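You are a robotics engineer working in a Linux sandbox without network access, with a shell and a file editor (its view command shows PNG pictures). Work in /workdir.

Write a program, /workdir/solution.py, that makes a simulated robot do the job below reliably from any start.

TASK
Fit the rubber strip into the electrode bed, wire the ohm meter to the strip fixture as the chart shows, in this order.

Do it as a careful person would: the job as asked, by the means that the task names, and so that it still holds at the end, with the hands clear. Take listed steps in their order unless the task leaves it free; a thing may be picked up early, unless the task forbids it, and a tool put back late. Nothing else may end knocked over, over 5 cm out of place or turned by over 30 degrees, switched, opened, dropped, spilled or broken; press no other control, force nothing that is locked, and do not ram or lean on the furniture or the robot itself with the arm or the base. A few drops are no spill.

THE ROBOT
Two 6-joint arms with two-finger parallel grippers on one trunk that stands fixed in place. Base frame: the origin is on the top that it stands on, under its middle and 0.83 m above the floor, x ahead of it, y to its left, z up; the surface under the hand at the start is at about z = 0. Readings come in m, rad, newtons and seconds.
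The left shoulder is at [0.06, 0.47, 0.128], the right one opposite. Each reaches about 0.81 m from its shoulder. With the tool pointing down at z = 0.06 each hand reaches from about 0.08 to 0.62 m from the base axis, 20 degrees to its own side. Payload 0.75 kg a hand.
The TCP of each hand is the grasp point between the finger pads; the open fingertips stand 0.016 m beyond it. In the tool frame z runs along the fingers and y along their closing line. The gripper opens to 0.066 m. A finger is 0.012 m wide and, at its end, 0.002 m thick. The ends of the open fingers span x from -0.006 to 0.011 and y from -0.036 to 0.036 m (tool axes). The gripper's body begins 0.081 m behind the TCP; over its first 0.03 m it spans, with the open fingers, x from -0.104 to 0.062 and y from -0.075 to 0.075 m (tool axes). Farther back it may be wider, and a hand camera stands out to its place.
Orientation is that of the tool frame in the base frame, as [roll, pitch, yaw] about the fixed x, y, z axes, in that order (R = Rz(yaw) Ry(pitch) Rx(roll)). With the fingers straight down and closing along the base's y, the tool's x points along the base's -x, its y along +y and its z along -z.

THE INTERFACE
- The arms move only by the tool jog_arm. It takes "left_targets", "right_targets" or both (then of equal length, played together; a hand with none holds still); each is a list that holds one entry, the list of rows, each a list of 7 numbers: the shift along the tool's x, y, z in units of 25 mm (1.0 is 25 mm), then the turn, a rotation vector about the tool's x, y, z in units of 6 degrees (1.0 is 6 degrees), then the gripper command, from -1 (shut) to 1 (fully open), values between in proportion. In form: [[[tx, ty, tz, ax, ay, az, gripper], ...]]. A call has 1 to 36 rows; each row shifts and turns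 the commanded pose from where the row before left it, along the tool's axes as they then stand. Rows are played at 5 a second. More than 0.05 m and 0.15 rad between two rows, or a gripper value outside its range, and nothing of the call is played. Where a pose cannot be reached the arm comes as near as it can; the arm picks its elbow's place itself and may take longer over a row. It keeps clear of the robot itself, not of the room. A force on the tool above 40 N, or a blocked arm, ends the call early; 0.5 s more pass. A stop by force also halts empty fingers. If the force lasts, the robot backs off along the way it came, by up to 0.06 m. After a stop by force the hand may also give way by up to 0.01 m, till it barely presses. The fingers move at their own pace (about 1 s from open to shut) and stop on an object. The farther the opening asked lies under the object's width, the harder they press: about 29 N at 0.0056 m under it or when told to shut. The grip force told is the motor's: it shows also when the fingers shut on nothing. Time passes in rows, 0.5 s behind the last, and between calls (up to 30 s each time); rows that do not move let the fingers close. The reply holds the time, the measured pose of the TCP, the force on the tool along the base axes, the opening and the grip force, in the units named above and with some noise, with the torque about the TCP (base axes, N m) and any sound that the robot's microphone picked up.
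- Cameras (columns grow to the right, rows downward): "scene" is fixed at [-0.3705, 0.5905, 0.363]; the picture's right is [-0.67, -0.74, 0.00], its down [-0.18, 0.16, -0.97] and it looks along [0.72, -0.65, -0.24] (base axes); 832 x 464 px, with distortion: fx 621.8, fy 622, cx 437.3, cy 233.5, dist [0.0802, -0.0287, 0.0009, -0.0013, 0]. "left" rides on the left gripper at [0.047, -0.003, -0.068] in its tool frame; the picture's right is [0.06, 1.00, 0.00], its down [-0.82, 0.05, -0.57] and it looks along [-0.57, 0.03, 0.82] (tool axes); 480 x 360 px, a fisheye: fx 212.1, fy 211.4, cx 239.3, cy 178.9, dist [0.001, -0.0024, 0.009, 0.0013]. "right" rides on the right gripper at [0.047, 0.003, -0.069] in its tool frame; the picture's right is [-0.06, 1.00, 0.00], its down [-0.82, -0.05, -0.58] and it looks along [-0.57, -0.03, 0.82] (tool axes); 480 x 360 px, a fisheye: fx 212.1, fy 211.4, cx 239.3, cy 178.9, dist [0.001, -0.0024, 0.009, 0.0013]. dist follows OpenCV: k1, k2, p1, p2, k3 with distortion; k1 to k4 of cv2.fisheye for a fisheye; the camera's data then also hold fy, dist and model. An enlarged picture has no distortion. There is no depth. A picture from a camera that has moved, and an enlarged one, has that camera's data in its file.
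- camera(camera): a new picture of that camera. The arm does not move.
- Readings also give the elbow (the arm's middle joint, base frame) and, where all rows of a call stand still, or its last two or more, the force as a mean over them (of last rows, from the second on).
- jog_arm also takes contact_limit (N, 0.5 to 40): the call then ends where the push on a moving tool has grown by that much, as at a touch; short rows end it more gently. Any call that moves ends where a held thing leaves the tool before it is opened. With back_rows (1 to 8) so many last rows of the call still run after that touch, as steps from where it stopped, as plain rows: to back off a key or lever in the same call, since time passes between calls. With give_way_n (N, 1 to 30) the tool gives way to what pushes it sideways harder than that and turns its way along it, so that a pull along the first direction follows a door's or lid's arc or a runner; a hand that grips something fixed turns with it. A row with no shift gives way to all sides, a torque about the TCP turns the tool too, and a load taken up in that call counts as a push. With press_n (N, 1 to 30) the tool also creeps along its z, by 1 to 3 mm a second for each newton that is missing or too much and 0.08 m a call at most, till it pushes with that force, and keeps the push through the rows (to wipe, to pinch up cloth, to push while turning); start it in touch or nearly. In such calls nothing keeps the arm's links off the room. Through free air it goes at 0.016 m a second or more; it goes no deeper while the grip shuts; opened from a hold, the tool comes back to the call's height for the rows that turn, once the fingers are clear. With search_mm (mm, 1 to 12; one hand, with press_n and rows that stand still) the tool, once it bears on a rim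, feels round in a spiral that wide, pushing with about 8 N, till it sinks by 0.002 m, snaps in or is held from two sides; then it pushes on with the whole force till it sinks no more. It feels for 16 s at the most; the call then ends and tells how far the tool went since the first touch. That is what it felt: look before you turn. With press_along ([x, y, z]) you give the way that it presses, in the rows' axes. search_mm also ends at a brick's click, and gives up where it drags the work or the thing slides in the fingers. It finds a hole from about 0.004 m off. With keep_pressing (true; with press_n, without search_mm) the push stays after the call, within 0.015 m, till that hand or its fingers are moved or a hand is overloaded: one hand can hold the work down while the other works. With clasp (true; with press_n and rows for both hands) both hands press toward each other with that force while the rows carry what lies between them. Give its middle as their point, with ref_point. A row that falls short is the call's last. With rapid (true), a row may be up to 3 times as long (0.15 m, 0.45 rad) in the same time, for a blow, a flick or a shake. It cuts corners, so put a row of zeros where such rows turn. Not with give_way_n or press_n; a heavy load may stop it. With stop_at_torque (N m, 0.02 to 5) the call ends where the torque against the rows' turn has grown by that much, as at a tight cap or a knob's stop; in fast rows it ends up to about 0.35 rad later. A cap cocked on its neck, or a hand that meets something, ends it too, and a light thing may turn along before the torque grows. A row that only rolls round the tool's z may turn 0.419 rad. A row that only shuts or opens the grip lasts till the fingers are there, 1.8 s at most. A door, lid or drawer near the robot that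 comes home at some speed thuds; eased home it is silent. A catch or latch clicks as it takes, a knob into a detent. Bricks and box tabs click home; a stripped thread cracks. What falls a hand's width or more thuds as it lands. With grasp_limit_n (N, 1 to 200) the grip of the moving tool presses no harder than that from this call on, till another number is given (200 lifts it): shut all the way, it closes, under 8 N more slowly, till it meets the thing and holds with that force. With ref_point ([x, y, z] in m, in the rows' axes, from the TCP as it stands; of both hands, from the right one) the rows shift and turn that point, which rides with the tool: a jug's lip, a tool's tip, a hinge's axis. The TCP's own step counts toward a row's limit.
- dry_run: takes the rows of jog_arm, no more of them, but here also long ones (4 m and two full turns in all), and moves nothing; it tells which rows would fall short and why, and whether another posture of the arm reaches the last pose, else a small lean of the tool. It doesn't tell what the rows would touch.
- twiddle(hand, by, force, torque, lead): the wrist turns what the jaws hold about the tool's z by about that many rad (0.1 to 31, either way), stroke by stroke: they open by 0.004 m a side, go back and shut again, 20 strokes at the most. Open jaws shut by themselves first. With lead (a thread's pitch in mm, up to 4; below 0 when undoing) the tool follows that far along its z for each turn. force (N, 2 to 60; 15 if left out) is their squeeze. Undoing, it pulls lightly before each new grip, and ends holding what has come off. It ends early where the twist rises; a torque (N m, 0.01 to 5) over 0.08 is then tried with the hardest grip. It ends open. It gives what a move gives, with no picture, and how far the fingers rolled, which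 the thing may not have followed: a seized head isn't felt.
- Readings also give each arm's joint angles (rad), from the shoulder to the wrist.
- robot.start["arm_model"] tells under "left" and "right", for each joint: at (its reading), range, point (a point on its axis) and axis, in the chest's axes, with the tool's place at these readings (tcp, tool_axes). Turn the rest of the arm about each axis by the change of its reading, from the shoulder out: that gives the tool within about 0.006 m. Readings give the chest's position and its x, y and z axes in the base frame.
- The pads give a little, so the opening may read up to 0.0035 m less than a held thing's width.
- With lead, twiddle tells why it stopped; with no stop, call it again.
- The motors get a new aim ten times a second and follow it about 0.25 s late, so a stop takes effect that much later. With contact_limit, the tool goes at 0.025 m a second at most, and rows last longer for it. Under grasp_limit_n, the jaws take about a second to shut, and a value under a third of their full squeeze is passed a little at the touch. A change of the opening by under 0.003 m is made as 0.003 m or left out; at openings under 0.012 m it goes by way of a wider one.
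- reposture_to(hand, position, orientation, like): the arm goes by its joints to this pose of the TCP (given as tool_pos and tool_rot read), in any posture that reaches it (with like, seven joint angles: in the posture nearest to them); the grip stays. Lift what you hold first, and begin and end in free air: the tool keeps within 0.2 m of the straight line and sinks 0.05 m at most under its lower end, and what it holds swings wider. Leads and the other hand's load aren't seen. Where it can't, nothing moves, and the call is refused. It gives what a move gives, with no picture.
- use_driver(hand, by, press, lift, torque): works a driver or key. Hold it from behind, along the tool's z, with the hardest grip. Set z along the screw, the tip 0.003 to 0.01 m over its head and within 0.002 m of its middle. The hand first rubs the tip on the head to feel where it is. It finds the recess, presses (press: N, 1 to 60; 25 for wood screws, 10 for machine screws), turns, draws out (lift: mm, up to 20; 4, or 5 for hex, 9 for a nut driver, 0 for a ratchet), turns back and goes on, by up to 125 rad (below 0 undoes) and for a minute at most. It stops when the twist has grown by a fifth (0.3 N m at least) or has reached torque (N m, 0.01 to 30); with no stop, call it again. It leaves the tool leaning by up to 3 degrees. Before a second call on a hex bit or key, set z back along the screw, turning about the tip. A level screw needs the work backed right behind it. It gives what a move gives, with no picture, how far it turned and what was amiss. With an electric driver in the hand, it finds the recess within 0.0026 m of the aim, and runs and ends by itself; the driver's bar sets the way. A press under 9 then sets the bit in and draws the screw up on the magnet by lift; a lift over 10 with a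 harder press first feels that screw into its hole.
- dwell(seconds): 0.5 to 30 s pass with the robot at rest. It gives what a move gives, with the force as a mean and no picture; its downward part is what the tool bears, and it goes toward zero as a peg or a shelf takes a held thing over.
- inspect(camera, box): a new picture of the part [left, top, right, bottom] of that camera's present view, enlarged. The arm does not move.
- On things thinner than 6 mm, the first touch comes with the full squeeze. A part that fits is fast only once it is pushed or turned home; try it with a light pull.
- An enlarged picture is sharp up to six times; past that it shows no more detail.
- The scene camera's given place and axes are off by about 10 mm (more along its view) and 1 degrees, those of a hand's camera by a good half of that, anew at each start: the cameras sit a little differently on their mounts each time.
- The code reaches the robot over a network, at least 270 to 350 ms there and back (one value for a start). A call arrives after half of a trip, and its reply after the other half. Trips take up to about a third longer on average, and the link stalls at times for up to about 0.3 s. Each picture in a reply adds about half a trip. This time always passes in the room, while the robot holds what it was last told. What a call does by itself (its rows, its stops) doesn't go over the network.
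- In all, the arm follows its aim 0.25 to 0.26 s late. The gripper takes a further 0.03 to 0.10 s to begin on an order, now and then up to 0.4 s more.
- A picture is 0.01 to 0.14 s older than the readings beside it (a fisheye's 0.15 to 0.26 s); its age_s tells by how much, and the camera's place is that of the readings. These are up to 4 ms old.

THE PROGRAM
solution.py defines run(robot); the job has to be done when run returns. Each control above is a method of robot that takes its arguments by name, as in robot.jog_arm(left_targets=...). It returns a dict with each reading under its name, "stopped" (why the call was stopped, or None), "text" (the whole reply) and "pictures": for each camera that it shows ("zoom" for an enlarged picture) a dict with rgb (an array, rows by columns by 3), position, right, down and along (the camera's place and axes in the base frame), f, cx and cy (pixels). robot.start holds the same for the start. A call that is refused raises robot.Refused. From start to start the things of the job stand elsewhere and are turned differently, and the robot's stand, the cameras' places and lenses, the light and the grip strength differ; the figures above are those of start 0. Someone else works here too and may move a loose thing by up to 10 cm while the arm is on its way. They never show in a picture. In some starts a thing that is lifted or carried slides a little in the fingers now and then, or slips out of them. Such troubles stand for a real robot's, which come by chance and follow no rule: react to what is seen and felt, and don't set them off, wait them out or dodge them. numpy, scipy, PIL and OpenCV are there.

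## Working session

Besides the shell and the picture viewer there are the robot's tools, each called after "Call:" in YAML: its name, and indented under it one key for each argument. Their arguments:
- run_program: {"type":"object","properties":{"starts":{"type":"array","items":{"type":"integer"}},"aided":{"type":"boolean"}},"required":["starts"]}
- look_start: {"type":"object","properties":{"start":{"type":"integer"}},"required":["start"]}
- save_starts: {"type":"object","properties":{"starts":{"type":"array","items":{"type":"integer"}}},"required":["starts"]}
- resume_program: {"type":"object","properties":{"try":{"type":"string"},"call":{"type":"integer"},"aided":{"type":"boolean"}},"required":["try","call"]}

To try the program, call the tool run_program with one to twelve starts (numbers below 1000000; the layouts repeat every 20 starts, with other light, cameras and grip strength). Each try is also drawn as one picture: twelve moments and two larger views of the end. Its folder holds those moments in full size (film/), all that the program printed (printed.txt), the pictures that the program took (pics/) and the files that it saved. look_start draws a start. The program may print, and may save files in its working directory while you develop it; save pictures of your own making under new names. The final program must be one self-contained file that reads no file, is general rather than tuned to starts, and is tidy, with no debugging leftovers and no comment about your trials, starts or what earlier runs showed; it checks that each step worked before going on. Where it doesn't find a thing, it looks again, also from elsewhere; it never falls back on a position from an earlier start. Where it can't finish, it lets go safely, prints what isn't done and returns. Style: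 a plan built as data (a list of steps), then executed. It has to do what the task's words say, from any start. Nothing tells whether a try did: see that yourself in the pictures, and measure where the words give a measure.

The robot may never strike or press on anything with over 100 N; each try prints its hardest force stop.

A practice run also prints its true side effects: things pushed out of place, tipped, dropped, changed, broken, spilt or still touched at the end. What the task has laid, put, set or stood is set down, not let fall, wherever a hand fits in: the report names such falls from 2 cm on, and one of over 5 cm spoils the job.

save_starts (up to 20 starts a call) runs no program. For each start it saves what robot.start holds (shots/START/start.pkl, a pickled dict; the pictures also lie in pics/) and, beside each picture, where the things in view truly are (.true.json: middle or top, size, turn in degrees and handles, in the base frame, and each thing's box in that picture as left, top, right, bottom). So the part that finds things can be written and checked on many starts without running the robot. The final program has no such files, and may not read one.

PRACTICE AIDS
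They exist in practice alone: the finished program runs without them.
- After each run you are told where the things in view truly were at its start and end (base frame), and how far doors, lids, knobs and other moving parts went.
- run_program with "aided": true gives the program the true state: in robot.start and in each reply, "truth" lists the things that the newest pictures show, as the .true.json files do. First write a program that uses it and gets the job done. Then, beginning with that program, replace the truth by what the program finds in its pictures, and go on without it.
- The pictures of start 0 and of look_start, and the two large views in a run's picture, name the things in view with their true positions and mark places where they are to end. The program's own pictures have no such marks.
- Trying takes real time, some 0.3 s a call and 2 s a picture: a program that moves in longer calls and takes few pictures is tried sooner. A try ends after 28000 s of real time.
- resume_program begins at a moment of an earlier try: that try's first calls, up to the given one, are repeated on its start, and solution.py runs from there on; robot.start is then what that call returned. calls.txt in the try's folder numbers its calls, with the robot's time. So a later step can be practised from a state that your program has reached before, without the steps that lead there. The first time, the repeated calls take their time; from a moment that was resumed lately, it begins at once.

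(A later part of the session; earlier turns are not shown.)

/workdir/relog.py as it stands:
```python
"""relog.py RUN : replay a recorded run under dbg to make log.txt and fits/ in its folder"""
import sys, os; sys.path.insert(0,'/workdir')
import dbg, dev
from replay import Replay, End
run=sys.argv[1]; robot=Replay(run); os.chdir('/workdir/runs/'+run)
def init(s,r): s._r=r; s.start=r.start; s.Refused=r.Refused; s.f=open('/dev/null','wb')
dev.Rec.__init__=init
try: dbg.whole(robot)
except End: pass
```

Call:
run_program:
  starts: [300,301,302,304,305,306,308,310,312,315,317,318]

```text
start 300: the program ran to its end; ended at 426 s after 244 calls; force stops 0; side effects: none; picture: runs/031_start300/film.png
truly, at the start (base frame, m): rubber strip middle [0.389, -0.297, 0.019], turned -96.0 degrees; electrode bed top [0.387, -0.06, 0.067], turned -90.0 degrees; blue lead middle [0.146, 0.066, 0.011]; blue plug middle [0.165, 0.304, 0.014], turned -5.0 degrees; blue plug middle [0.127, -0.172, 0.014], turned -5.0 degrees; red lead middle [0.178, 0.064, 0.011]; red plug middle [0.197, 0.302, 0.014], turned -5.0 degrees; red plug middle [0.159, -0.175, 0.014], turned -5.0 degrees; green lead middle [0.21, 0.061, 0.011]; green plug middle [0.228, 0.299, 0.014], turned -5.0 degrees; green plug middle [0.191, -0.177, 0.014], turned -5.0 degrees; black lead middle [0.242, 0.059, 0.011]; black plug middle [0.26, 0.297, 0.014], turned -5.0 degrees; black plug middle [0.223, -0.18, 0.014], turned -5.0 degrees; yellow lead middle [0.273, 0.056, 0.011]; yellow plug middle [0.292, 0.294, 0.014], turned -5.0 degrees
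truly, at the end (base frame, m): rubber strip middle [0.388, -0.06, 0.07], turned -90.0 degrees; electrode bed top [0.389, -0.06, 0.067], turned -90.0 degrees; blue lead middle [0.219, 0.033, 0.022]; blue plug middle [0.342, 0.128, 0.032], turned -90.0 degrees; blue plug middle [0.343, -0.059, 0.032], turned 90.0 degrees; red lead middle [0.223, 0.113, 0.02]; red plug middle [0.342, 0.224, 0.032], turned -90.0 degrees; red plug middle [0.343, 0.004, 0.032], turned 90.0 degrees; green lead middle [0.234, 0.018, 0.02]; green plug middle [0.342, 0.16, 0.032], turned -90.0 degrees; green plug middle [0.343, -0.123, 0.032], turned 90.0 degrees; black lead middle [0.226, 0.014, 0.017]; black plug middle [0.342, 0.096, 0.032], turned -90.0 degrees; black plug middle [0.343, -0.092, 0.032], turned 90.0 degrees; yellow lead middle [0.233, 0.061, 0.018]; yellow plug middle [0.342, 0.192, 0.032], turned -90.0 degrees
The strip is in its bed and all five leads are plugged in.

start 301: the program ran to its end; ended at 406 s after 231 calls; force stops 0; side effects: none; picture: runs/031_start301/film.png
truly, at the start (base frame, m): rubber strip middle [0.321, -0.347, 0.019], turned -102.0 degrees; electrode bed top [0.337, -0.11, 0.067], turned -90.0 degrees; blue lead middle [0.114, 0.076, 0.011]; blue plug middle [0.133, 0.315, 0.014], turned -5.0 degrees; red lead middle [0.146, 0.074, 0.011]; red plug middle [0.165, 0.312, 0.014], turned -5.0 degrees; red plug middle [0.127, -0.164, 0.014], turned -5.0 degrees; green lead middle [0.178, 0.071, 0.011]; green plug middle [0.197, 0.31, 0.014], turned -5.0 degrees; green plug middle [0.159, -0.167, 0.014], turned -5.0 degrees; black lead middle [0.21, 0.069, 0.011]; black plug middle [0.229, 0.307, 0.014], turned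 -5.0 degrees; black plug middle [0.191, -0.17, 0.014], turned -5.0 degrees; yellow lead middle [0.242, 0.066, 0.011]; yellow plug middle [0.261, 0.304, 0.014], turned -5.0 degrees; yellow plug middle [0.223, -0.172, 0.014], turned -5.0 degrees
truly, at the end (base frame, m): rubber strip middle [0.337, -0.109, 0.07], turned -90.0 degrees; electrode bed top [0.338, -0.11, 0.067], turned -90.0 degrees; blue lead middle [0.169, -0.015, 0.02]; blue plug middle [0.292, 0.078, 0.032], turned -90.0 degrees; blue plug middle [0.292, -0.109, 0.032], turned 89.0 degrees; red lead middle [0.173, 0.063, 0.019]; red plug middle [0.292, 0.174, 0.032], turned -90.0 degrees; red plug middle [0.293, -0.045, 0.032], turned 90.0 degrees; green lead middle [0.184, -0.034, 0.018]; green plug middle [0.292, 0.11, 0.032], turned -90.0 degrees; green plug middle [0.292, -0.173, 0.032], turned 89.0 degrees; black lead middle [0.211, -0.003, 0.018]; black plug middle [0.292, 0.046, 0.032], turned -90.0 degrees; black plug middle [0.292, -0.141, 0.032], turned 89.0 degrees; yellow lead middle [0.243, 0.018, 0.017]; yellow plug middle [0.292, 0.142, 0.032], turned -90.0 degrees
The strip is in its bed and all five leads are plugged in.

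start 302: the program ran to its end; ended at 391 s after 222 calls; force stops 0; side effects: none; picture: runs/031_start302/film.png
truly, at the start (base frame, m): rubber strip middle [0.401, -0.288, 0.019], turned -85.0 degrees; electrode bed top [0.387, -0.11, 0.067], turned -90.0 degrees; blue lead middle [0.145, 0.021, 0.011]; blue plug middle [0.11, 0.257, 0.014], turned 8.0 degrees; blue plug middle [0.18, -0.215, 0.014], turned 8.0 degrees; red lead middle [0.177, 0.026, 0.011]; red plug middle [0.141, 0.262, 0.014], turned 8.0 degrees; red plug middle [0.212, -0.211, 0.014], turned 8.0 degrees; green lead middle [0.208, 0.03, 0.011]; green plug middle [0.173, 0.267, 0.014], turned 8.0 degrees; green plug middle [0.243, -0.206, 0.014], turned 8.0 degrees; black lead middle [0.24, 0.035, 0.011]; black plug middle [0.205, 0.271, 0.014], turned 8.0 degrees; black plug middle [0.275, -0.201, 0.014], turned 8.0 degrees; yellow lead middle [0.271, 0.04, 0.011]; yellow plug middle [0.236, 0.276, 0.014], turned 8.0 degrees
truly, at the end (base frame, m): rubber strip middle [0.387, -0.109, 0.07], turned -90.0 degrees; electrode bed top [0.388, -0.11, 0.067], turned -90.0 degrees; blue lead middle [0.22, -0.011, 0.022]; blue plug middle [0.342, 0.077, 0.032], turned -89.0 degrees; blue plug middle [0.342, -0.11, 0.032], turned 90.0 degrees; red lead middle [0.223, 0.063, 0.02]; red plug middle [0.342, 0.174, 0.032], turned -90.0 degrees; red plug middle [0.342, -0.046, 0.032], turned 90.0 degrees; green lead middle [0.234, -0.026, 0.021]; green plug middle [0.342, 0.11, 0.032], turned -90.0 degrees; green plug middle [0.342, -0.174, 0.032], turned 90.0 degrees; black lead middle [0.235, -0.018, 0.02]; black plug middle [0.342, 0.046, 0.032], turned -90.0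 degrees; black plug middle [0.342, -0.142, 0.032], turned 90.0 degrees; yellow lead middle [0.234, 0.014, 0.021]; yellow plug middle [0.342, 0.142, 0.032], turned -90.0 degrees
Setback: the black plug for D isn't where it was
The strip is in its bed and all five leads are plugged in.

start 304: the program ran to its end; ended at 490 s after 273 calls; force stops 0; side effects: none; picture: runs/031_start304/film.png
truly, at the start (base frame, m): rubber strip middle [0.41, -0.258, 0.019], turned -86.0 degrees; electrode bed top [0.387, -0.06, 0.067], turned -90.0 degrees; blue lead middle [0.164, -0.033, 0.011]; blue plug middle [0.148, 0.206, 0.014], turned 4.0 degrees; blue plug middle [0.179, -0.271, 0.014], turned 4.0 degrees; red lead middle [0.196, -0.031, 0.011]; red plug middle [0.18, 0.208, 0.014], turned 4.0 degrees; red plug middle [0.211, -0.269, 0.014], turned 4.0 degrees; green lead middle [0.228, -0.028, 0.011]; green plug middle [0.212, 0.21, 0.014], turned 4.0 degrees; green plug middle [0.243, -0.267, 0.014], turned 4.0 degrees; black lead middle [0.26, -0.026, 0.011]; black plug middle [0.244, 0.212, 0.014], turned 4.0 degrees; black plug middle [0.275, -0.265, 0.014], turned 4.0 degrees; yellow lead middle [0.292, -0.024, 0.011]; yellow plug middle [0.276, 0.214, 0.014], turned 4.0 degrees
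truly, at the end (base frame, m): rubber strip middle [0.389, -0.061, 0.07], turned -90.0 degrees; electrode bed top [0.388, -0.06, 0.067], turned -90.0 degrees; blue lead middle [0.219, 0.032, 0.024]; blue plug middle [0.342, 0.127, 0.032], turned -90.0 degrees; blue plug middle [0.342, -0.06, 0.032], turned 90.0 degrees; red lead middle [0.223, 0.113, 0.019]; red plug middle [0.342, 0.223, 0.032], turned -90.0 degrees; red plug middle [0.343, 0.004, 0.032], turned 90.0 degrees; green lead middle [0.235, 0.026, 0.022]; green plug middle [0.342, 0.159, 0.032], turned -90.0 degrees; green plug middle [0.342, -0.124, 0.032], turned 90.0 degrees; black lead middle [0.223, 0.02, 0.019]; black plug middle [0.342, 0.095, 0.032], turned -90.0 degrees; black plug middle [0.342, -0.092, 0.032], turned 90.0 degrees; yellow lead middle [0.238, 0.052, 0.018]; yellow plug middle [0.342, 0.191, 0.032], turned -90.0 degrees
The strip is in its bed and all five leads are plugged in.

start 305: the program ran to its end; ended at 419 s after 230 calls; force stops 0; side effects: none; picture: runs/031_start305/film.png
truly, at the start (base frame, m): rubber strip middle [0.396, -0.38, 0.019], turned -99.0 degrees; electrode bed top [0.387, -0.16, 0.067], turned -90.0 degrees; blue lead middle [0.159, 0.027, 0.011]; blue plug middle [0.172, 0.266, 0.014], turned -3.0 degrees; blue plug middle [0.146, -0.211, 0.014], turned -3.0 degrees; red lead middle [0.191, 0.025, 0.011]; red plug middle [0.204, 0.264, 0.014], turned -3.0 degrees; red plug middle [0.177, -0.213, 0.014], turned -3.0 degrees; green lead middle [0.223, 0.024, 0.011]; green plug middle [0.236, 0.262, 0.014], turned -3.0 degrees; green plug middle [0.209, -0.215, 0.014], turned -3.0 degrees; black lead middle [0.255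, 0.022, 0.011]; black plug middle [0.268, 0.26, 0.014], turned -3.0 degrees; black plug middle [0.241, -0.217, 0.014], turned -3.0 degrees; yellow lead middle [0.287, 0.02, 0.011]; yellow plug middle [0.3, 0.259, 0.014], turned -3.0 degrees
truly, at the end (base frame, m): rubber strip middle [0.388, -0.159, 0.07], turned -90.0 degrees; electrode bed top [0.389, -0.16, 0.067], turned -90.0 degrees; blue lead middle [0.219, -0.071, 0.02]; blue plug middle [0.341, 0.028, 0.032], turned -90.0 degrees; blue plug middle [0.343, -0.16, 0.032], turned 90.0 degrees; red lead middle [0.223, 0.014, 0.019]; red plug middle [0.342, 0.124, 0.032], turned -90.0 degrees; red plug middle [0.343, -0.095, 0.032], turned 90.0 degrees; green lead middle [0.235, -0.084, 0.018]; green plug middle [0.342, 0.06, 0.032], turned -90.0 degrees; green plug middle [0.342, -0.223, 0.032], turned 90.0 degrees; black lead middle [0.267, -0.049, 0.018]; black plug middle [0.341, -0.004, 0.032], turned -90.0 degrees; black plug middle [0.342, -0.191, 0.032], turned 90.0 degrees; yellow lead middle [0.258, -0.046, 0.02]; yellow plug middle [0.342, 0.092, 0.032], turned -90.0 degrees
The strip is in its bed and all five leads are plugged in.

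start 306: the program ran to its end; ended at 427 s after 233 calls; force stops 0; side effects: none; picture: runs/031_start306/film.png
truly, at the start (base frame, m): rubber strip middle [0.39, -0.401, 0.019], turned -113.0 degrees; electrode bed top [0.387, -0.16, 0.067], turned -90.0 degrees; blue lead middle [0.145, 0.016, 0.011]; blue plug middle [0.153, 0.255, 0.014], turned -2.0 degrees; blue plug middle [0.137, -0.222, 0.014], turned -2.0 degrees; red lead middle [0.177, 0.015, 0.011]; red plug middle [0.185, 0.254, 0.014], turned -2.0 degrees; red plug middle [0.169, -0.223, 0.014], turned -2.0 degrees; green lead middle [0.209, 0.014, 0.011]; green plug middle [0.217, 0.253, 0.014], turned -2.0 degrees; green plug middle [0.201, -0.225, 0.014], turned -2.0 degrees; black lead middle [0.241, 0.013, 0.011]; black plug middle [0.249, 0.252, 0.014], turned -2.0 degrees; black plug middle [0.233, -0.226, 0.014], turned -2.0 degrees; yellow lead middle [0.273, 0.012, 0.011]; yellow plug middle [0.281, 0.251, 0.014], turned -2.0 degrees
truly, at the end (base frame, m): rubber strip middle [0.387, -0.159, 0.07], turned -90.0 degrees; electrode bed top [0.388, -0.16, 0.067], turned -90.0 degrees; blue lead middle [0.219, -0.068, 0.021]; blue plug middle [0.342, 0.028, 0.032], turned -89.0 degrees; blue plug middle [0.342, -0.16, 0.032], turned 90.0 degrees; red lead middle [0.223, 0.013, 0.019]; red plug middle [0.342, 0.124, 0.032], turned -90.0 degrees; red plug middle [0.342, -0.096, 0.032], turned 90.0 degrees; green lead middle [0.233, -0.082, 0.019]; green plug middle [0.342, 0.06, 0.032], turned -90.0 degrees; green plug middle [0.342, -0.224, 0.032], turned 90.0 degrees; black lead middle [0.241, -0.072, 0.017]; black plug middle [0.342, -0.004, 0.032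], turned -90.0 degrees; black plug middle [0.342, -0.192, 0.032], turned 90.0 degrees; yellow lead middle [0.24, -0.047, 0.018]; yellow plug middle [0.342, 0.092, 0.032], turned -90.0 degrees
The strip is in its bed and all five leads are plugged in.

start 308: the program ran to its end; ended at 436 s after 243 calls; force stops 0; side effects: none; picture: runs/031_start308/film.png
truly, at the start (base frame, m): rubber strip middle [0.384, -0.254, 0.019], turned -103.0 degrees; electrode bed top [0.387, -0.06, 0.067], turned -90.0 degrees; blue lead middle [0.142, 0.06, 0.011]; blue plug middle [0.157, 0.299, 0.014], turned -4.0 degrees; blue plug middle [0.127, -0.178, 0.014], turned -4.0 degrees; red lead middle [0.174, 0.058, 0.011]; red plug middle [0.189, 0.297, 0.014], turned -4.0 degrees; red plug middle [0.159, -0.18, 0.014], turned -4.0 degrees; green lead middle [0.206, 0.056, 0.011]; green plug middle [0.221, 0.295, 0.014], turned -4.0 degrees; green plug middle [0.191, -0.182, 0.014], turned -4.0 degrees; black lead middle [0.238, 0.054, 0.011]; black plug middle [0.253, 0.293, 0.014], turned -4.0 degrees; black plug middle [0.223, -0.184, 0.014], turned -4.0 degrees; yellow lead middle [0.27, 0.052, 0.011]; yellow plug middle [0.285, 0.291, 0.014], turned -4.0 degrees
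truly, at the end (base frame, m): rubber strip middle [0.393, -0.063, 0.07], turned -87.0 degrees; electrode bed top [0.393, -0.064, 0.067], turned -87.0 degrees; blue lead middle [0.223, 0.025, 0.023]; blue plug middle [0.342, 0.129, 0.032], turned -90.0 degrees; blue plug middle [0.347, -0.066, 0.032], turned 93.0 degrees; red lead middle [0.226, 0.108, 0.02]; red plug middle [0.343, 0.225, 0.032], turned -91.0 degrees; red plug middle [0.344, -0.002, 0.032], turned 93.0 degrees; green lead middle [0.241, 0.012, 0.021]; green plug middle [0.342, 0.161, 0.032], turned -91.0 degrees; green plug middle [0.35, -0.13, 0.032], turned 93.0 degrees; black lead middle [0.228, 0.005, 0.018]; black plug middle [0.341, 0.097, 0.032], turned -91.0 degrees; black plug middle [0.349, -0.098, 0.032], turned 93.0 degrees; yellow lead middle [0.232, 0.062, 0.018]; yellow plug middle [0.342, 0.193, 0.032], turned -91.0 degrees
The strip is in its bed and all five leads are plugged in.

start 310: the program ran to its end; ended at 547 s after 292 calls; force stops 0; side effects: none; picture: runs/031_start310/film.png
truly, at the start (base frame, m): rubber strip middle [0.409, -0.277, 0.019], turned -80.0 degrees; electrode bed top [0.387, -0.06, 0.067], turned -90.0 degrees; blue lead middle [0.149, 0.059, 0.011]; blue plug middle [0.138, 0.297, 0.014], turned 3.0 degrees; blue plug middle [0.159, -0.18, 0.014], turned 3.0 degrees; red lead middle [0.18, 0.06, 0.011]; red plug middle [0.169, 0.299, 0.014], turned 3.0 degrees; red plug middle [0.191, -0.179, 0.014], turned 3.0 degrees; green lead middle [0.212, 0.062, 0.011]; green plug middle [0.201, 0.3, 0.014], turned 3.0 degrees; green plug middle [0.223, -0.177, 0.014], turned 3.0 degrees; black lead middle [0.244, 0.063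, 0.011]; black plug middle [0.233, 0.302, 0.014], turned 3.0 degrees; black plug middle [0.255, -0.176, 0.014], turned 3.0 degrees; yellow lead middle [0.276, 0.064, 0.011]; yellow plug middle [0.265, 0.303, 0.014], turned 3.0 degrees
truly, at the end (base frame, m): rubber strip middle [0.388, -0.06, 0.07], turned -90.0 degrees; electrode bed top [0.388, -0.06, 0.067], turned -90.0 degrees; blue lead middle [0.219, 0.033, 0.022]; blue plug middle [0.342, 0.127, 0.032], turned -90.0 degrees; blue plug middle [0.342, -0.06, 0.032], turned 90.0 degrees; red lead middle [0.223, 0.112, 0.02]; red plug middle [0.342, 0.223, 0.032], turned -90.0 degrees; red plug middle [0.342, 0.004, 0.032], turned 90.0 degrees; green lead middle [0.234, 0.015, 0.021]; green plug middle [0.342, 0.159, 0.032], turned -89.0 degrees; green plug middle [0.342, -0.124, 0.032], turned 90.0 degrees; black lead middle [0.23, 0.011, 0.017]; black plug middle [0.343, 0.095, 0.032], turned -90.0 degrees; black plug middle [0.342, -0.092, 0.032], turned 90.0 degrees; yellow lead middle [0.233, 0.062, 0.018]; yellow plug middle [0.342, 0.191, 0.032], turned -90.0 degrees
The strip is in its bed and all five leads are plugged in.

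start 312: the program ran to its end; ended at 486 s after 258 calls; force stops 0; side effects: none; picture: runs/031_start312/film.png
truly, at the start (base frame, m): rubber strip middle [0.392, -0.256, 0.019], turned -92.0 degrees; electrode bed top [0.387, -0.06, 0.067], turned -90.0 degrees; blue lead middle [0.154, 0.0, 0.011]; blue plug middle [0.129, 0.238, 0.014], turned 6.0 degrees; blue plug middle [0.178, -0.237, 0.014], turned 6.0 degrees; red lead middle [0.185, 0.004, 0.011]; red plug middle [0.161, 0.241, 0.014], turned 6.0 degrees; red plug middle [0.21, -0.234, 0.014], turned 6.0 degrees; green lead middle [0.217, 0.007, 0.011]; green plug middle [0.193, 0.245, 0.014], turned 6.0 degrees; green plug middle [0.242, -0.231, 0.014], turned 6.0 degrees; black lead middle [0.249, 0.01, 0.011]; black plug middle [0.224, 0.248, 0.014], turned 6.0 degrees; black plug middle [0.274, -0.228, 0.014], turned 6.0 degrees; yellow lead middle [0.281, 0.013, 0.011]; yellow plug middle [0.256, 0.251, 0.014], turned 6.0 degrees
truly, at the end (base frame, m): rubber strip middle [0.39, -0.058, 0.07], turned -91.0 degrees; electrode bed top [0.391, -0.059, 0.067], turned -91.0 degrees; blue lead middle [0.222, 0.038, 0.022]; blue plug middle [0.345, 0.132, 0.032], turned -92.0 degrees; blue plug middle [0.345, -0.058, 0.032], turned 89.0 degrees; red lead middle [0.228, 0.119, 0.019]; red plug middle [0.348, 0.228, 0.032], turned -92.0 degrees; red plug middle [0.346, 0.006, 0.032], turned 89.0 degrees; green lead middle [0.239, 0.021, 0.018]; green plug middle [0.346, 0.164, 0.032], turned -92.0 degrees; green plug middle [0.344, -0.122, 0.032], turned 89.0 degrees; black lead middle [0.223, 0.019, 0.019]; black plug middle [0.344, 0.1, 0.032], turned -92.0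 degrees; black plug middle [0.344, -0.09, 0.032], turned 89.0 degrees; yellow lead middle [0.25, 0.062, 0.018]; yellow plug middle [0.347, 0.196, 0.032], turned -92.0 degrees
Setback: the black plug for D isn't where it was
The strip is in its bed and all five leads are plugged in.

start 315: the program ran to its end; ended at 520 s after 295 calls; force stops 1, the hardest at 40 N; side effects: none; picture: runs/031_start315/film.png
truly, at the start (base frame, m): rubber strip middle [0.408, -0.249, 0.019], turned -63.0 degrees; electrode bed top [0.385, -0.056, 0.067], turned -89.0 degrees; blue lead middle [0.136, 0.047, 0.011]; blue plug middle [0.166, 0.284, 0.014], turned -7.0 degrees; blue plug middle [0.105, -0.19, 0.014], turned -7.0 degrees; red lead middle [0.167, 0.043, 0.011]; red plug middle [0.198, 0.28, 0.014], turned -7.0 degrees; red plug middle [0.137, -0.195, 0.014], turned -7.0 degrees; green lead middle [0.199, 0.038, 0.011]; green plug middle [0.23, 0.275, 0.014], turned -7.0 degrees; green plug middle [0.169, -0.199, 0.014], turned -7.0 degrees; black lead middle [0.231, 0.034, 0.011]; black plug middle [0.261, 0.271, 0.014], turned -7.0 degrees; black plug middle [0.2, -0.203, 0.014], turned -7.0 degrees; yellow lead middle [0.263, 0.03, 0.011]; yellow plug middle [0.293, 0.267, 0.014], turned -7.0 degrees
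truly, at the end (base frame, m): rubber strip middle [0.37, -0.063, 0.07], turned -84.0 degrees; electrode bed top [0.369, -0.064, 0.067], turned -84.0 degrees; blue lead middle [0.159, 0.048, 0.015]; blue plug middle [0.321, 0.168, 0.032], turned -104.0 degrees; blue plug middle [0.11, -0.172, 0.014], turned 5.0 degrees; red lead middle [0.229, 0.137, 0.019]; red plug middle [0.352, 0.259, 0.032], turned -105.0 degrees; red plug middle [0.317, -0.005, 0.032], turned 96.0 degrees; green lead middle [0.248, 0.03, 0.024]; green plug middle [0.336, 0.197, 0.032], turned -104.0 degrees; green plug middle [0.33, -0.133, 0.032], turned 95.0 degrees; black lead middle [0.228, 0.011, 0.02]; black plug middle [0.32, 0.136, 0.032], turned -105.0 degrees; black plug middle [0.325, -0.101, 0.032], turned 96.0 degrees; yellow lead middle [0.231, 0.097, 0.018]; yellow plug middle [0.344, 0.228, 0.032], turned -104.0 degrees
Setback: the fixture isn't where it was
Setback: there is no room to take the blue plug for C
Setback: there is no room to take the blue plug for C
Setback: there is no room to take the blue plug for C
Setback: there is no room to take the blue plug for C
Setback: there is no room to take the blue plug for C
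Setback: there is no room to take the blue plug for C
Setback: there is no room to take the blue plug for C
Setback: there is no room to take the blue plug for C
Setback: there is no room to take the blue plug for C
Could not wire lead 5 of 5. The blue plug for SENSE - isn't home. The blue plug for C isn't home.

start 317: the program ran to its end; ended at 385 s after 214 calls; force stops 0; side effects: none; picture: runs/031_start317/film.png
truly, at the start (base frame, m): rubber strip middle [0.381, -0.306, 0.019], turned -106.0 degrees; electrode bed top [0.387, -0.116, 0.067], turned -94.0 degrees; blue lead middle [0.142, -0.011, 0.011]; blue plug middle [0.13, 0.228, 0.014], turned 3.0 degrees; blue plug middle [0.155, -0.249, 0.014], turned 3.0 degrees; red lead middle [0.174, -0.009, 0.011]; red plug middle [0.162, 0.23, 0.014], turned 3.0 degrees; red plug middle [0.187, -0.248, 0.014], turned 3.0 degrees; green lead middle [0.206, -0.007, 0.011]; green plug middle [0.194, 0.231, 0.014], turned 3.0 degrees; green plug middle [0.219, -0.246, 0.014], turned 3.0 degrees; black lead middle [0.238, -0.006, 0.011]; black plug middle [0.226, 0.233, 0.014], turned 3.0 degrees; black plug middle [0.251, -0.244, 0.014], turned 3.0 degrees; yellow lead middle [0.27, -0.004, 0.011]; yellow plug middle [0.258, 0.235, 0.014], turned 3.0 degrees
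truly, at the end (base frame, m): rubber strip middle [0.387, -0.115, 0.07], turned -93.0 degrees; electrode bed top [0.388, -0.116, 0.067], turned -94.0 degrees; blue lead middle [0.219, -0.017, 0.023]; blue plug middle [0.342, 0.077, 0.032], turned -89.0 degrees; blue plug middle [0.342, -0.113, 0.032], turned 87.0 degrees; red lead middle [0.225, 0.062, 0.02]; red plug middle [0.342, 0.173, 0.032], turned -90.0 degrees; red plug middle [0.346, -0.049, 0.032], turned 87.0 degrees; green lead middle [0.232, -0.031, 0.022]; green plug middle [0.342, 0.109, 0.032], turned -90.0 degrees; green plug middle [0.338, -0.177, 0.032], turned 86.0 degrees; black lead middle [0.22, -0.042, 0.018]; black plug middle [0.342, 0.045, 0.032], turned -90.0 degrees; black plug middle [0.34, -0.145, 0.032], turned 86.0 degrees; yellow lead middle [0.23, 0.015, 0.018]; yellow plug middle [0.342, 0.141, 0.032], turned -90.0 degrees
The strip is in its bed and all five leads are plugged in.

start 318: the program ran to its end; ended at 374 s after 210 calls; force stops 0; side effects: none; picture: runs/031_start318/film.png
truly, at the start (base frame, m): rubber strip middle [0.404, -0.395, 0.019], turned -97.0 degrees; electrode bed top [0.387, -0.16, 0.067], turned -90.0 degrees; blue lead middle [0.153, -0.051, 0.011]; blue plug middle [0.132, 0.187, 0.014], turned 5.0 degrees; blue plug middle [0.174, -0.289, 0.014], turned 5.0 degrees; red lead middle [0.185, -0.049, 0.011]; red plug middle [0.164, 0.19, 0.014], turned 5.0 degrees; red plug middle [0.205, -0.287, 0.014], turned 5.0 degrees; green lead middle [0.217, -0.046, 0.011]; green plug middle [0.196, 0.192, 0.014], turned 5.0 degrees; green plug middle [0.237, -0.284, 0.014], turned 5.0 degrees; black lead middle [0.249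, -0.043, 0.011]; black plug middle [0.228, 0.195, 0.014], turned 5.0 degrees; black plug middle [0.269, -0.281, 0.014], turned 5.0 degrees; yellow lead middle [0.281, -0.04, 0.011]; yellow plug middle [0.26, 0.198, 0.014], turned 5.0 degrees
truly, at the end (base frame, m): rubber strip middle [0.388, -0.158, 0.07], turned -91.0 degrees; electrode bed top [0.389, -0.159, 0.067], turned -91.0 degrees; blue lead middle [0.219, -0.069, 0.022]; blue plug middle [0.342, 0.027, 0.032], turned -89.0 degrees; blue plug middle [0.343, -0.158, 0.032], turned 89.0 degrees; red lead middle [0.223, 0.012, 0.02]; red plug middle [0.342, 0.123, 0.032], turned -89.0 degrees; red plug middle [0.344, -0.094, 0.032], turned 89.0 degrees; green lead middle [0.233, -0.083, 0.021]; green plug middle [0.342, 0.059, 0.032], turned -89.0 degrees; green plug middle [0.342, -0.222, 0.032], turned 89.0 degrees; black lead middle [0.22, -0.104, 0.018]; black plug middle [0.343, -0.005, 0.032], turned -89.0 degrees; black plug middle [0.342, -0.19, 0.032], turned 89.0 degrees; yellow lead middle [0.236, -0.042, 0.019]; yellow plug middle [0.342, 0.091, 0.032], turned -90.0 degrees
The strip is in its bed and all five leads are plugged in.
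```

```bash
cd /workdir; ls runs/031_start315; (python3 relog.py 031_start315; python3 relog.py 031_start302; python3 relog.py 031_start308) > /dev/null & (python3 relog.py 031_start312; python3 relog.py 031_start304; python3 relog.py 031_start310) >/dev/null; wait; cat sh.sh pc.py; grep -n "!" runs/031_start315/log.txt | cut -c1-260; grep -v "home?\|  F \|run_up" runs/031_start315/log.txt | tail -62 | cut -c1-200
```

```text
calls.pkl
calls.txt
film
film.png
pics
printed.txt
solution.py
#!/bin/bash
# sh.sh RUN FROM TO [grep -v pattern]
cd /workdir; awk -v a=$2 -v b=$3 '{n=substr($1,2)+0} n>=a && n<=b' runs/$1/log.txt | grep -v -E "${4:-  fit }" | cut -c1-${W:-140} | sed 's/^\[\([0-9]*\) [0-9]*s\]/\1/'
"""pc.py RUN OUT COLS SCALE call... : montage of pictures of recorded calls (hand pictures turned upright)"""
import sys,cv2,numpy as np
from dev import calls
from mont import mont
c=calls(sys.argv[1]); ims=[]
for k in sys.argv[5:]:
    for n,p in c[int(k)][2]['pictures'].items():
        im=p['rgb'][...,::-1]; ims.append(np.ascontiguousarray(im if n=='scene' else im[::-1,::-1]))
mont(ims,sys.argv[2],int(sys.argv[3]),float(sys.argv[4]))
118:[186 332s]   ! jog_arm ['right hand out of reach, approached as far as the arm can: row 2 (row 2: joint 6 at its end (1 is at the shoulder); short by 0.005 m and 0.035 rad)']
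131:[213 381s]   ! jog_arm ['stopped in row 3 (left hand): the force on the tool passed its limit at 40 N (the readings are from after the stop); the commanded pose is now the measured one']
[170 302s] > push red plug for FORCE +  -2.5  -0.3   0.3   0.1  -0.2   0.1 J3 2.20 roll 0
[173 307s]   JAB 33.0 F 14.0  19.6  -0.1  -0.9   0.0   0.4   0.3 [-4.6  1.1 -0.2] snap 
[174 308s]   END red plug for FORCE + jab fast True F 14 depth 19.6 from 5.2
[174 308s] > push red plug for A  -1.2   0.1  -0.2   0.0  -0.0   0.1 J3 1.28 roll 0
[177 312s]   JAB 33.0 F 14.0  20.4   0.2  -0.7   0.0   0.2  -0.6 [-4.2 -3.1  3.1] snap 
[178 314s]   END red plug for A jab fast True F 14 depth 20.2 from 6.1
[178 314s] > release red plug for FORCE + red plug for A
[181 318s] > review left right
[184 321s]   boxes fixture [348.35 -58.64] 0.8 meter [351.18 156.31] 0.5
[184 321s] > advance_lead blue plug for SENSE - blue plug for C
[184 321s] > grasp blue plug for SENSE - blue plug for C
[186 332s]   ! jog_arm ['right hand out of reach, approached as far as the arm can: row 2 (row 2: joint 6 at its end (1 is at the shoulder); short by 0.005 m and 0.035 rad)']
[198 350s] > aim_plugs blue plug for SENSE - blue plug for C
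[210 376s] > push blue plug for SENSE -  -1.8  -1.1   0.2   0.0   0.0  -0.3 J3 1.87 roll 0
[213 381s]   ! jog_arm ['stopped in row 3 (left hand): the force on the tool passed its limit at 40 N (the readings are from after the stop); the commanded pose is now the measured one']
[213 381s]   JAB 33.0 F 14.0  19.4  -1.6  -1.7   0.6   0.6   0.9 [ 4.7 -7.5  2.2]  : the force on the tool passed i
[214 382s]   END blue plug for SENSE - jab fast False F 14 depth 17.7 from 5.5
[214 382s] > pull blue plug for SENSE -  14.0  -0.0  -0.0   0.0   0.0   0.0 J3 1.87 roll 0
[220 391s] > push blue plug for C  -2.9   2.1   0.3   0.2   0.4   0.0 J3 1.60 roll 0
[226 400s] > release blue plug for SENSE -
[229 405s] > aim_plugs blue plug for C
[232 411s] PRINT Setback: the fixture isn't where it was
[233 414s] > rest_for blue plug for C
[235 420s] > release blue plug for C
[238 425s] > find_boxes
[240 429s] > advance_lead blue plug for SENSE - blue plug for C
[240 429s] > search blue plug for C
[244 435s] > grasp blue plug for C
[245 440s] PRINT Setback: there is no room to take the blue plug for C
[246 442s] > advance_lead blue plug for SENSE - blue plug for C
[246 442s] > search blue plug for C
[250 445s] > grasp blue plug for C
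[251 450s] PRINT Setback: there is no room to take the blue plug for C
[252 452s] > advance_lead blue plug for SENSE - blue plug for C
[252 452s] > search blue plug for C
[256 454s] > grasp blue plug for C
[257 459s] PRINT Setback: there is no room to take the blue plug for C
[258 461s] > advance_lead blue plug for SENSE - blue plug for C
[258 461s] > search blue plug for C
[262 464s] > grasp blue plug for C
[263 468s] PRINT Setback: there is no room to take the blue plug for C
[264 470s] > advance_lead blue plug for SENSE - blue plug for C
[264 470s] > search blue plug for C
[268 473s] > grasp blue plug for C
[269 478s] PRINT Setback: there is no room to take the blue plug for C
[270 480s] > advance_lead blue plug for SENSE - blue plug for C
[270 480s] > search blue plug for C
[274 482s] > grasp blue plug for C
[275 487s] PRINT Setback: there is no room to take the blue plug for C
[276 489s] > advance_lead blue plug for SENSE - blue plug for C
[276 489s] > search blue plug for C
[280 492s] > grasp blue plug for C
[281 496s] PRINT Setback: there is no room to take the blue plug for C
[282 498s] > advance_lead blue plug for SENSE - blue plug for C
[282 498s] > search blue plug for C
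[286 501s] > grasp blue plug for C
[287 506s] PRINT Setback: there is no room to take the blue plug for C
[288 508s] > advance_lead blue plug for SENSE - blue plug for C
[288 508s] > search blue plug for C
[292 510s] > grasp blue plug for C
[293 515s] PRINT Setback: there is no room to take the blue plug for C
[295 520s] PRINT Could not wire lead 5 of 5. The blue plug for SENSE - isn't home. The blue plug for C isn't home.
```

View /workdir/runs/031_start315/film.png

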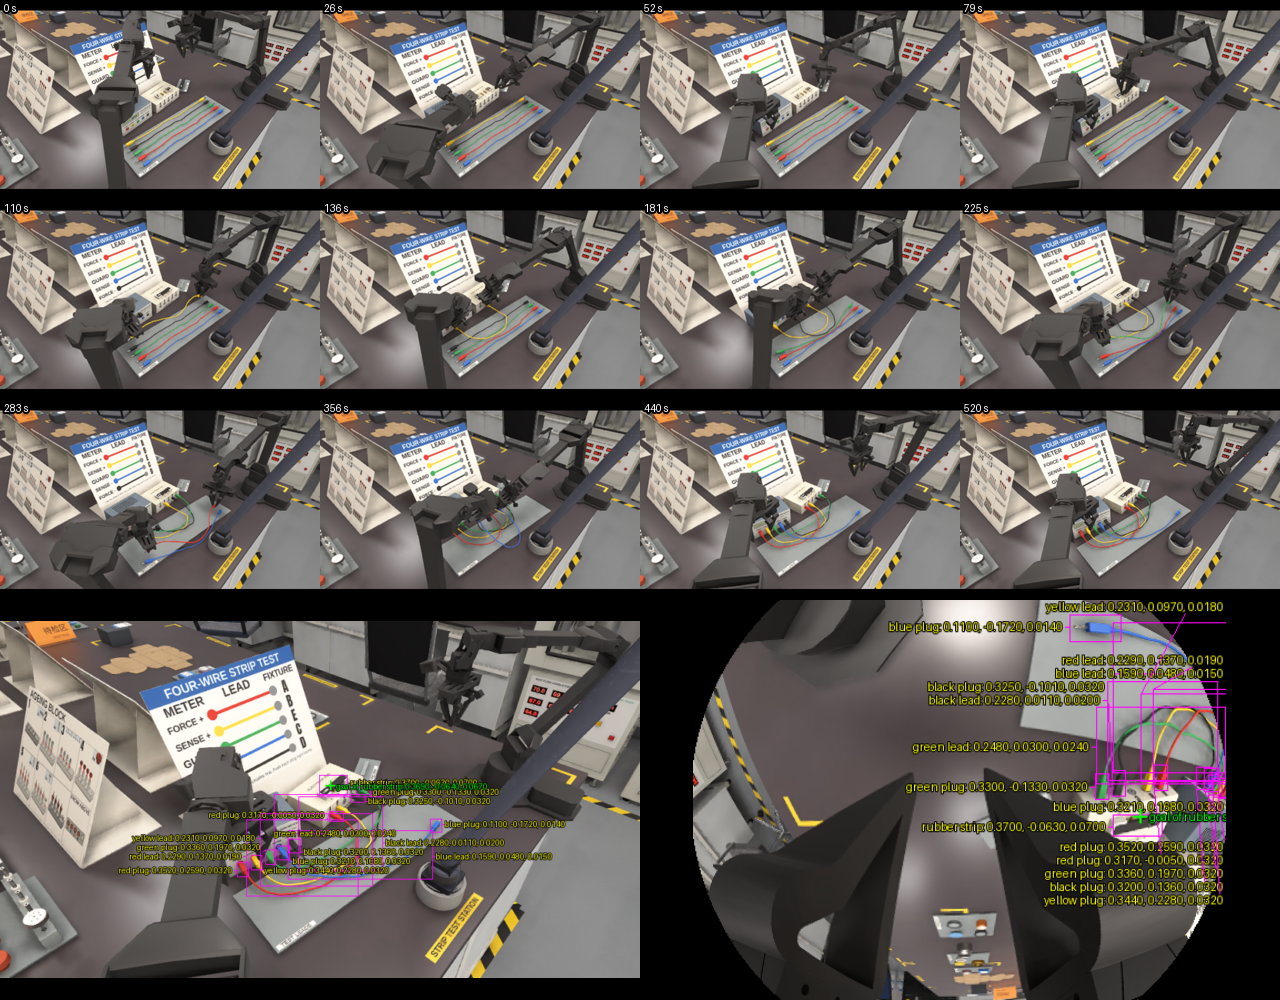

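```bash
cd /workdir && W=170 ./sh.sh 031_start315 184 246; cat t_c.py; python3 t_c.py 031_start315 209 229 left; sed -n 212,216p runs/031_start315/calls.txt | cut -c1-400
```

```text
184   home? strip fast False -> True  -0.0  -0.2  -0.4   1.1   0.1   0.0 []
184   home? red plug for A fast True -> True   0.6   0.0   0.0   0.0   0.0   0.0 []
184   home? yellow plug for B fast True -> True   0.7   0.0   0.0   0.0   0.0   0.0 []
184   home? green plug for E fast True -> True   0.5   0.0   0.0   0.0   0.0   0.0 []
184   home? black plug for D fast True -> True   0.5   0.0   0.0   0.0   0.0   0.0 []
184   boxes fixture [348.35 -58.64] 0.8 meter [351.18 156.31] 0.5
184 > advance_lead blue plug for SENSE - blue plug for C
184 > grasp blue plug for SENSE - blue plug for C
186   ! jog_arm ['right hand out of reach, approached as far as the arm can: row 2 (row 2: joint 6 at its end (1 is at the shoulder); short by 0.005 m and 0.035 ra
193   run_up left [1.3  1.74 0.98] F [-0.3 -0.6  2. ] right [ 1.02 -3.02  0.76] F [-0.1  1.4  2.1]
194   run_up right [ 0.12 -2.34  0.83] F [0.  1.4 2.7]
198 > aim_plugs blue plug for SENSE - blue plug for C
203   run_up left [-1.05 -1.63  0.03] F [-3.   4.   0.3] right [-1.67 -1.1  -0.39] F [-2.2 -4.3  0.8]
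206   run_up left [ 0.39 -2.69  1.55] F [-2.2  4.5 -0.4] right [-2.    1.7  -0.35] F [-3.2 -6.1  0. ]
207   run_up left [ 0.64  0.18 -1.02] F [-3.2  4.6  1.5] right [-0.99  0.5   0.25] F [-3.  -4.9  0.5]
208   run_up left [-0.11  0.82  0.28] F [-1.5  4.4  0.5]
209   run_up left [-0.46 -1.02 -0.34] F [-2.4  3.9  0.2]
210   run_up left [ 0.72 -0.89  0.27] F [-2.3  4.1  0.1]
210 > push blue plug for SENSE -  -1.8  -1.1   0.2   0.0   0.0  -0.3 J3 1.87 roll 0
211   F  0.0 goal  3.0   1.9  -0.5  -0.1  -0.0   0.2  -0.1 [-4.   7.7  1.7]  
212   F  3.0 goal  4.5   5.5   0.3   0.0  -0.1   0.0   0.5 [-5.3  5.5 -0.6]  
213   ! jog_arm ['stopped in row 3 (left hand): the force on the tool passed its limit at 40 N (the readings are from after the stop); the commanded pose is now th
213   JAB 33.0 F 14.0  19.4  -1.6  -1.7   0.6   0.6   0.9 [ 4.7 -7.5  2.2]  : the force on the tool passed i
214   END blue plug for SENSE - jab fast False F 14 depth 17.7 from 5.5
214 > pull blue plug for SENSE -  14.0  -0.0  -0.0   0.0   0.0   0.0 J3 1.87 roll 0
215   F  0.0 goal  9.2   9.0  11.5   1.0  -4.0  -0.7   3.8 [ 14.6 -25.8   8.7]  
216   F  3.0 goal  4.2   5.1  16.6   1.2  -1.6  -0.4   2.1 [ 15.4 -19.2   9.5]  
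217   F  3.0 goal  0.2   3.0  19.4   1.1  -0.3  -0.1   0.8 [ 16.5 -19.2   8.8]  
218   F  6.0 goal -1.9   1.7  19.8   0.9   0.6   0.0   0.5 [ 14.9 -12.6  11.8]  
219   F  9.0 goal -3.0   1.7  19.4   0.6   1.0   0.1   0.1 [13.8 -3.3 13.8]  
220   F 12.0 goal -3.0   1.6  19.3   0.3   1.5   0.3   0.2 [13.8 -1.  19. ]  
220 > push blue plug for C  -2.9   2.1   0.3   0.2   0.4   0.0 J3 1.60 roll 0
221   F  0.0 goal  3.0 -12.0 -39.3 -16.2   4.0  -0.9  -9.2 [ 7.9 21.3  4.9]  
222   F  3.0 goal -8.1 -11.9 -36.2 -13.6   0.1   0.5  -7.2 [ 0.4  4.5 -0.9]  
223   F  6.0 goal -8.0 -11.2 -24.9 -11.1  -1.3   1.0  -4.8 [-8.8 -9.3 -0.8]  
224   F  9.0 goal -7.3   0.1 -16.5  -2.9  -1.1   0.0  -2.7 [-7.9 -9.5 -0.2]  
225   F  9.0 goal  4.0   0.3  -6.3  -4.5  -0.8   1.0  -1.4 [-16.6 -16.1   1.6]  
226 > release blue plug for SENSE -
229 > aim_plugs blue plug for C
232 PRINT Setback: the fixture isn't where it was
233 > rest_for blue plug for C
235 > release blue plug for C
238 > find_boxes
240 > advance_lead blue plug for SENSE - blue plug for C
240 > search blue plug for C
244 > grasp blue plug for C
245 PRINT Setback: there is no room to take the blue plug for C
246 > advance_lead blue plug for SENSE - blue plug for C
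246 > search blue plug for C
import sys,numpy as np
from dev import calls
np.set_printoptions(precision=3,suppress=True,linewidth=200)
c=calls(sys.argv[1]); side=sys.argv[4] if len(sys.argv)>4 else 'left'
for k in range(int(sys.argv[2]),int(sys.argv[3])+1):
    n,kw,r=c[k]
    if n in('camera','inspect'): print(k,n); continue
    t=kw.get(side+'_targets')
    print(k,n,len(t[0]) if t else '-',np.array(r[side+'_tool_pos']),np.array(r[side+'_tool_rot']),r[side+'_contact_force'],r[side+'_opening'],np.array(r[side+'_joint angles']),(r['stopped'] or '')[:20])
209 jog_arm 9 [0.314 0.116 0.047] [3.142 0.403 3.108] [-2.4, 3.9, 0.2] 0.0107 [ 1.107  0.293  0.     1.868 -0.48   0.84   1.37 ] 
210 jog_arm 9 [0.315 0.116 0.048] [3.14  0.399 3.102] [-2.3, 4.1, 0.1] 0.0107 [ 1.103  0.293  0.     1.866 -0.475  0.841  1.356] 
211 jog_arm 3 [0.319 0.117 0.048] [3.14  0.398 3.103] [-4.0, 7.7, 1.7] 0.0107 [ 1.093  0.297  0.     1.859 -0.471  0.841  1.346] 
212 jog_arm 3 [0.323 0.117 0.048] [3.142 0.401 3.115] [-5.3, 5.5, -0.6] 0.0107 [ 1.086  0.3    0.     1.852 -0.473  0.841  1.351] 
213 jog_arm 4 [0.337 0.115 0.046] [3.128 0.393 3.117] [4.7, -7.5, 2.2] 0.011 [ 1.058  0.335  0.     1.799 -0.457  0.864  1.311] stopped in row 3 (le
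214 jog_arm 3 [0.334 0.118 0.046] [-3.06   0.407 -3.071] [13.4, -25.8, 10.7] 0.0115 [ 1.052  0.297  0.     1.871 -0.475  0.771  1.415] 
215 jog_arm 3 [0.328 0.127 0.046] [-2.978  0.405 -2.98 ] [14.6, -25.8, 8.7] 0.0135 [ 1.049  0.246  0.     1.958 -0.501  0.691  1.527] 
216 jog_arm 3 [0.324 0.132 0.046] [-3.027  0.407 -3.026] [15.4, -19.2, 9.5] 0.0135 [ 1.056  0.243  0.     1.96  -0.497  0.726  1.487] 
217 jog_arm 3 [0.322 0.136 0.045] [-3.051  0.405 -3.058] [16.5, -19.2, 8.8] 0.0132 [ 1.058  0.239  0.     1.963 -0.492  0.74   1.457] 
218 jog_arm 3 [0.321 0.136 0.045] [-3.068  0.405 -3.068] [14.9, -12.6, 11.8] 0.013 [ 1.063  0.243  0.     1.957 -0.492  0.757  1.45 ] 
219 jog_arm 3 [0.321 0.136 0.045] [-3.077  0.403 -3.077] [13.8, -3.3, 13.8] 0.013 [ 1.063  0.246  0.     1.953 -0.49   0.763  1.44 ] 
220 jog_arm 3 [0.321 0.135 0.045] [-3.085  0.402 -3.081] [13.8, -1.0, 19.0] 0.013 [ 1.063  0.251  0.     1.944 -0.487  0.775  1.436] 
221 jog_arm - [0.321 0.135 0.045] [-3.086  0.403 -3.082] [13.9, 0.9, 20.4] 0.0127 [ 1.065  0.251  0.     1.944 -0.489  0.773  1.436] 
222 jog_arm - [0.321 0.135 0.045] [-3.086  0.403 -3.082] [13.9, -0.2, 20.3] 0.0127 [ 1.065  0.251  0.     1.944 -0.489  0.773  1.436] 
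223 jog_arm - [0.321 0.135 0.045] [-3.086  0.403 -3.082] [14.0, -0.6, 19.3] 0.0127 [ 1.065  0.251  0.     1.946 -0.49   0.773  1.436] 
224 jog_arm - [0.321 0.135 0.045] [-3.086  0.403 -3.084] [15.3, 0.1, 20.2] 0.0127 [ 1.065  0.251  0.     1.946 -0.49   0.773  1.436] 
225 jog_arm - [0.321 0.135 0.045] [-3.086  0.403 -3.084] [14.5, -0.4, 20.3] 0.0127 [ 1.065  0.251  0.     1.946 -0.49   0.773  1.436] 
226 jog_arm - [0.321 0.135 0.045] [-3.086  0.403 -3.084] [14.3, 0.0, 19.9] 0.0127 [ 1.065  0.251  0.     1.946 -0.49   0.773  1.436] 
227 jog_arm 3 [0.317 0.14  0.044] [-2.998  0.403 -3.007] [11.6, -24.9, 12.2] 0.0143 [ 1.058  0.211  0.     2.016 -0.508  0.686  1.522] 
228 jog_arm 4 [0.315 0.145 0.041] [-2.995  0.391 -2.958] [7.0, -20.1, 13.8] 0.025 [ 1.056  0.209  0.     2.028 -0.504  0.691  1.569] 
229 jog_arm 4 [0.294 0.17  0.05 ] [-2.969  0.34  -2.824] [0.8, -11.7, -6.2] 0.0245 [ 1.059  0.113  0.     2.119 -0.456  0.717  1.663] 
212 379.3 s jog_arm
213 380.6 s jog_arm
214 382.1 s jog_arm
215 383.5 s jog_arm
216 385.0 s jog_arm
```

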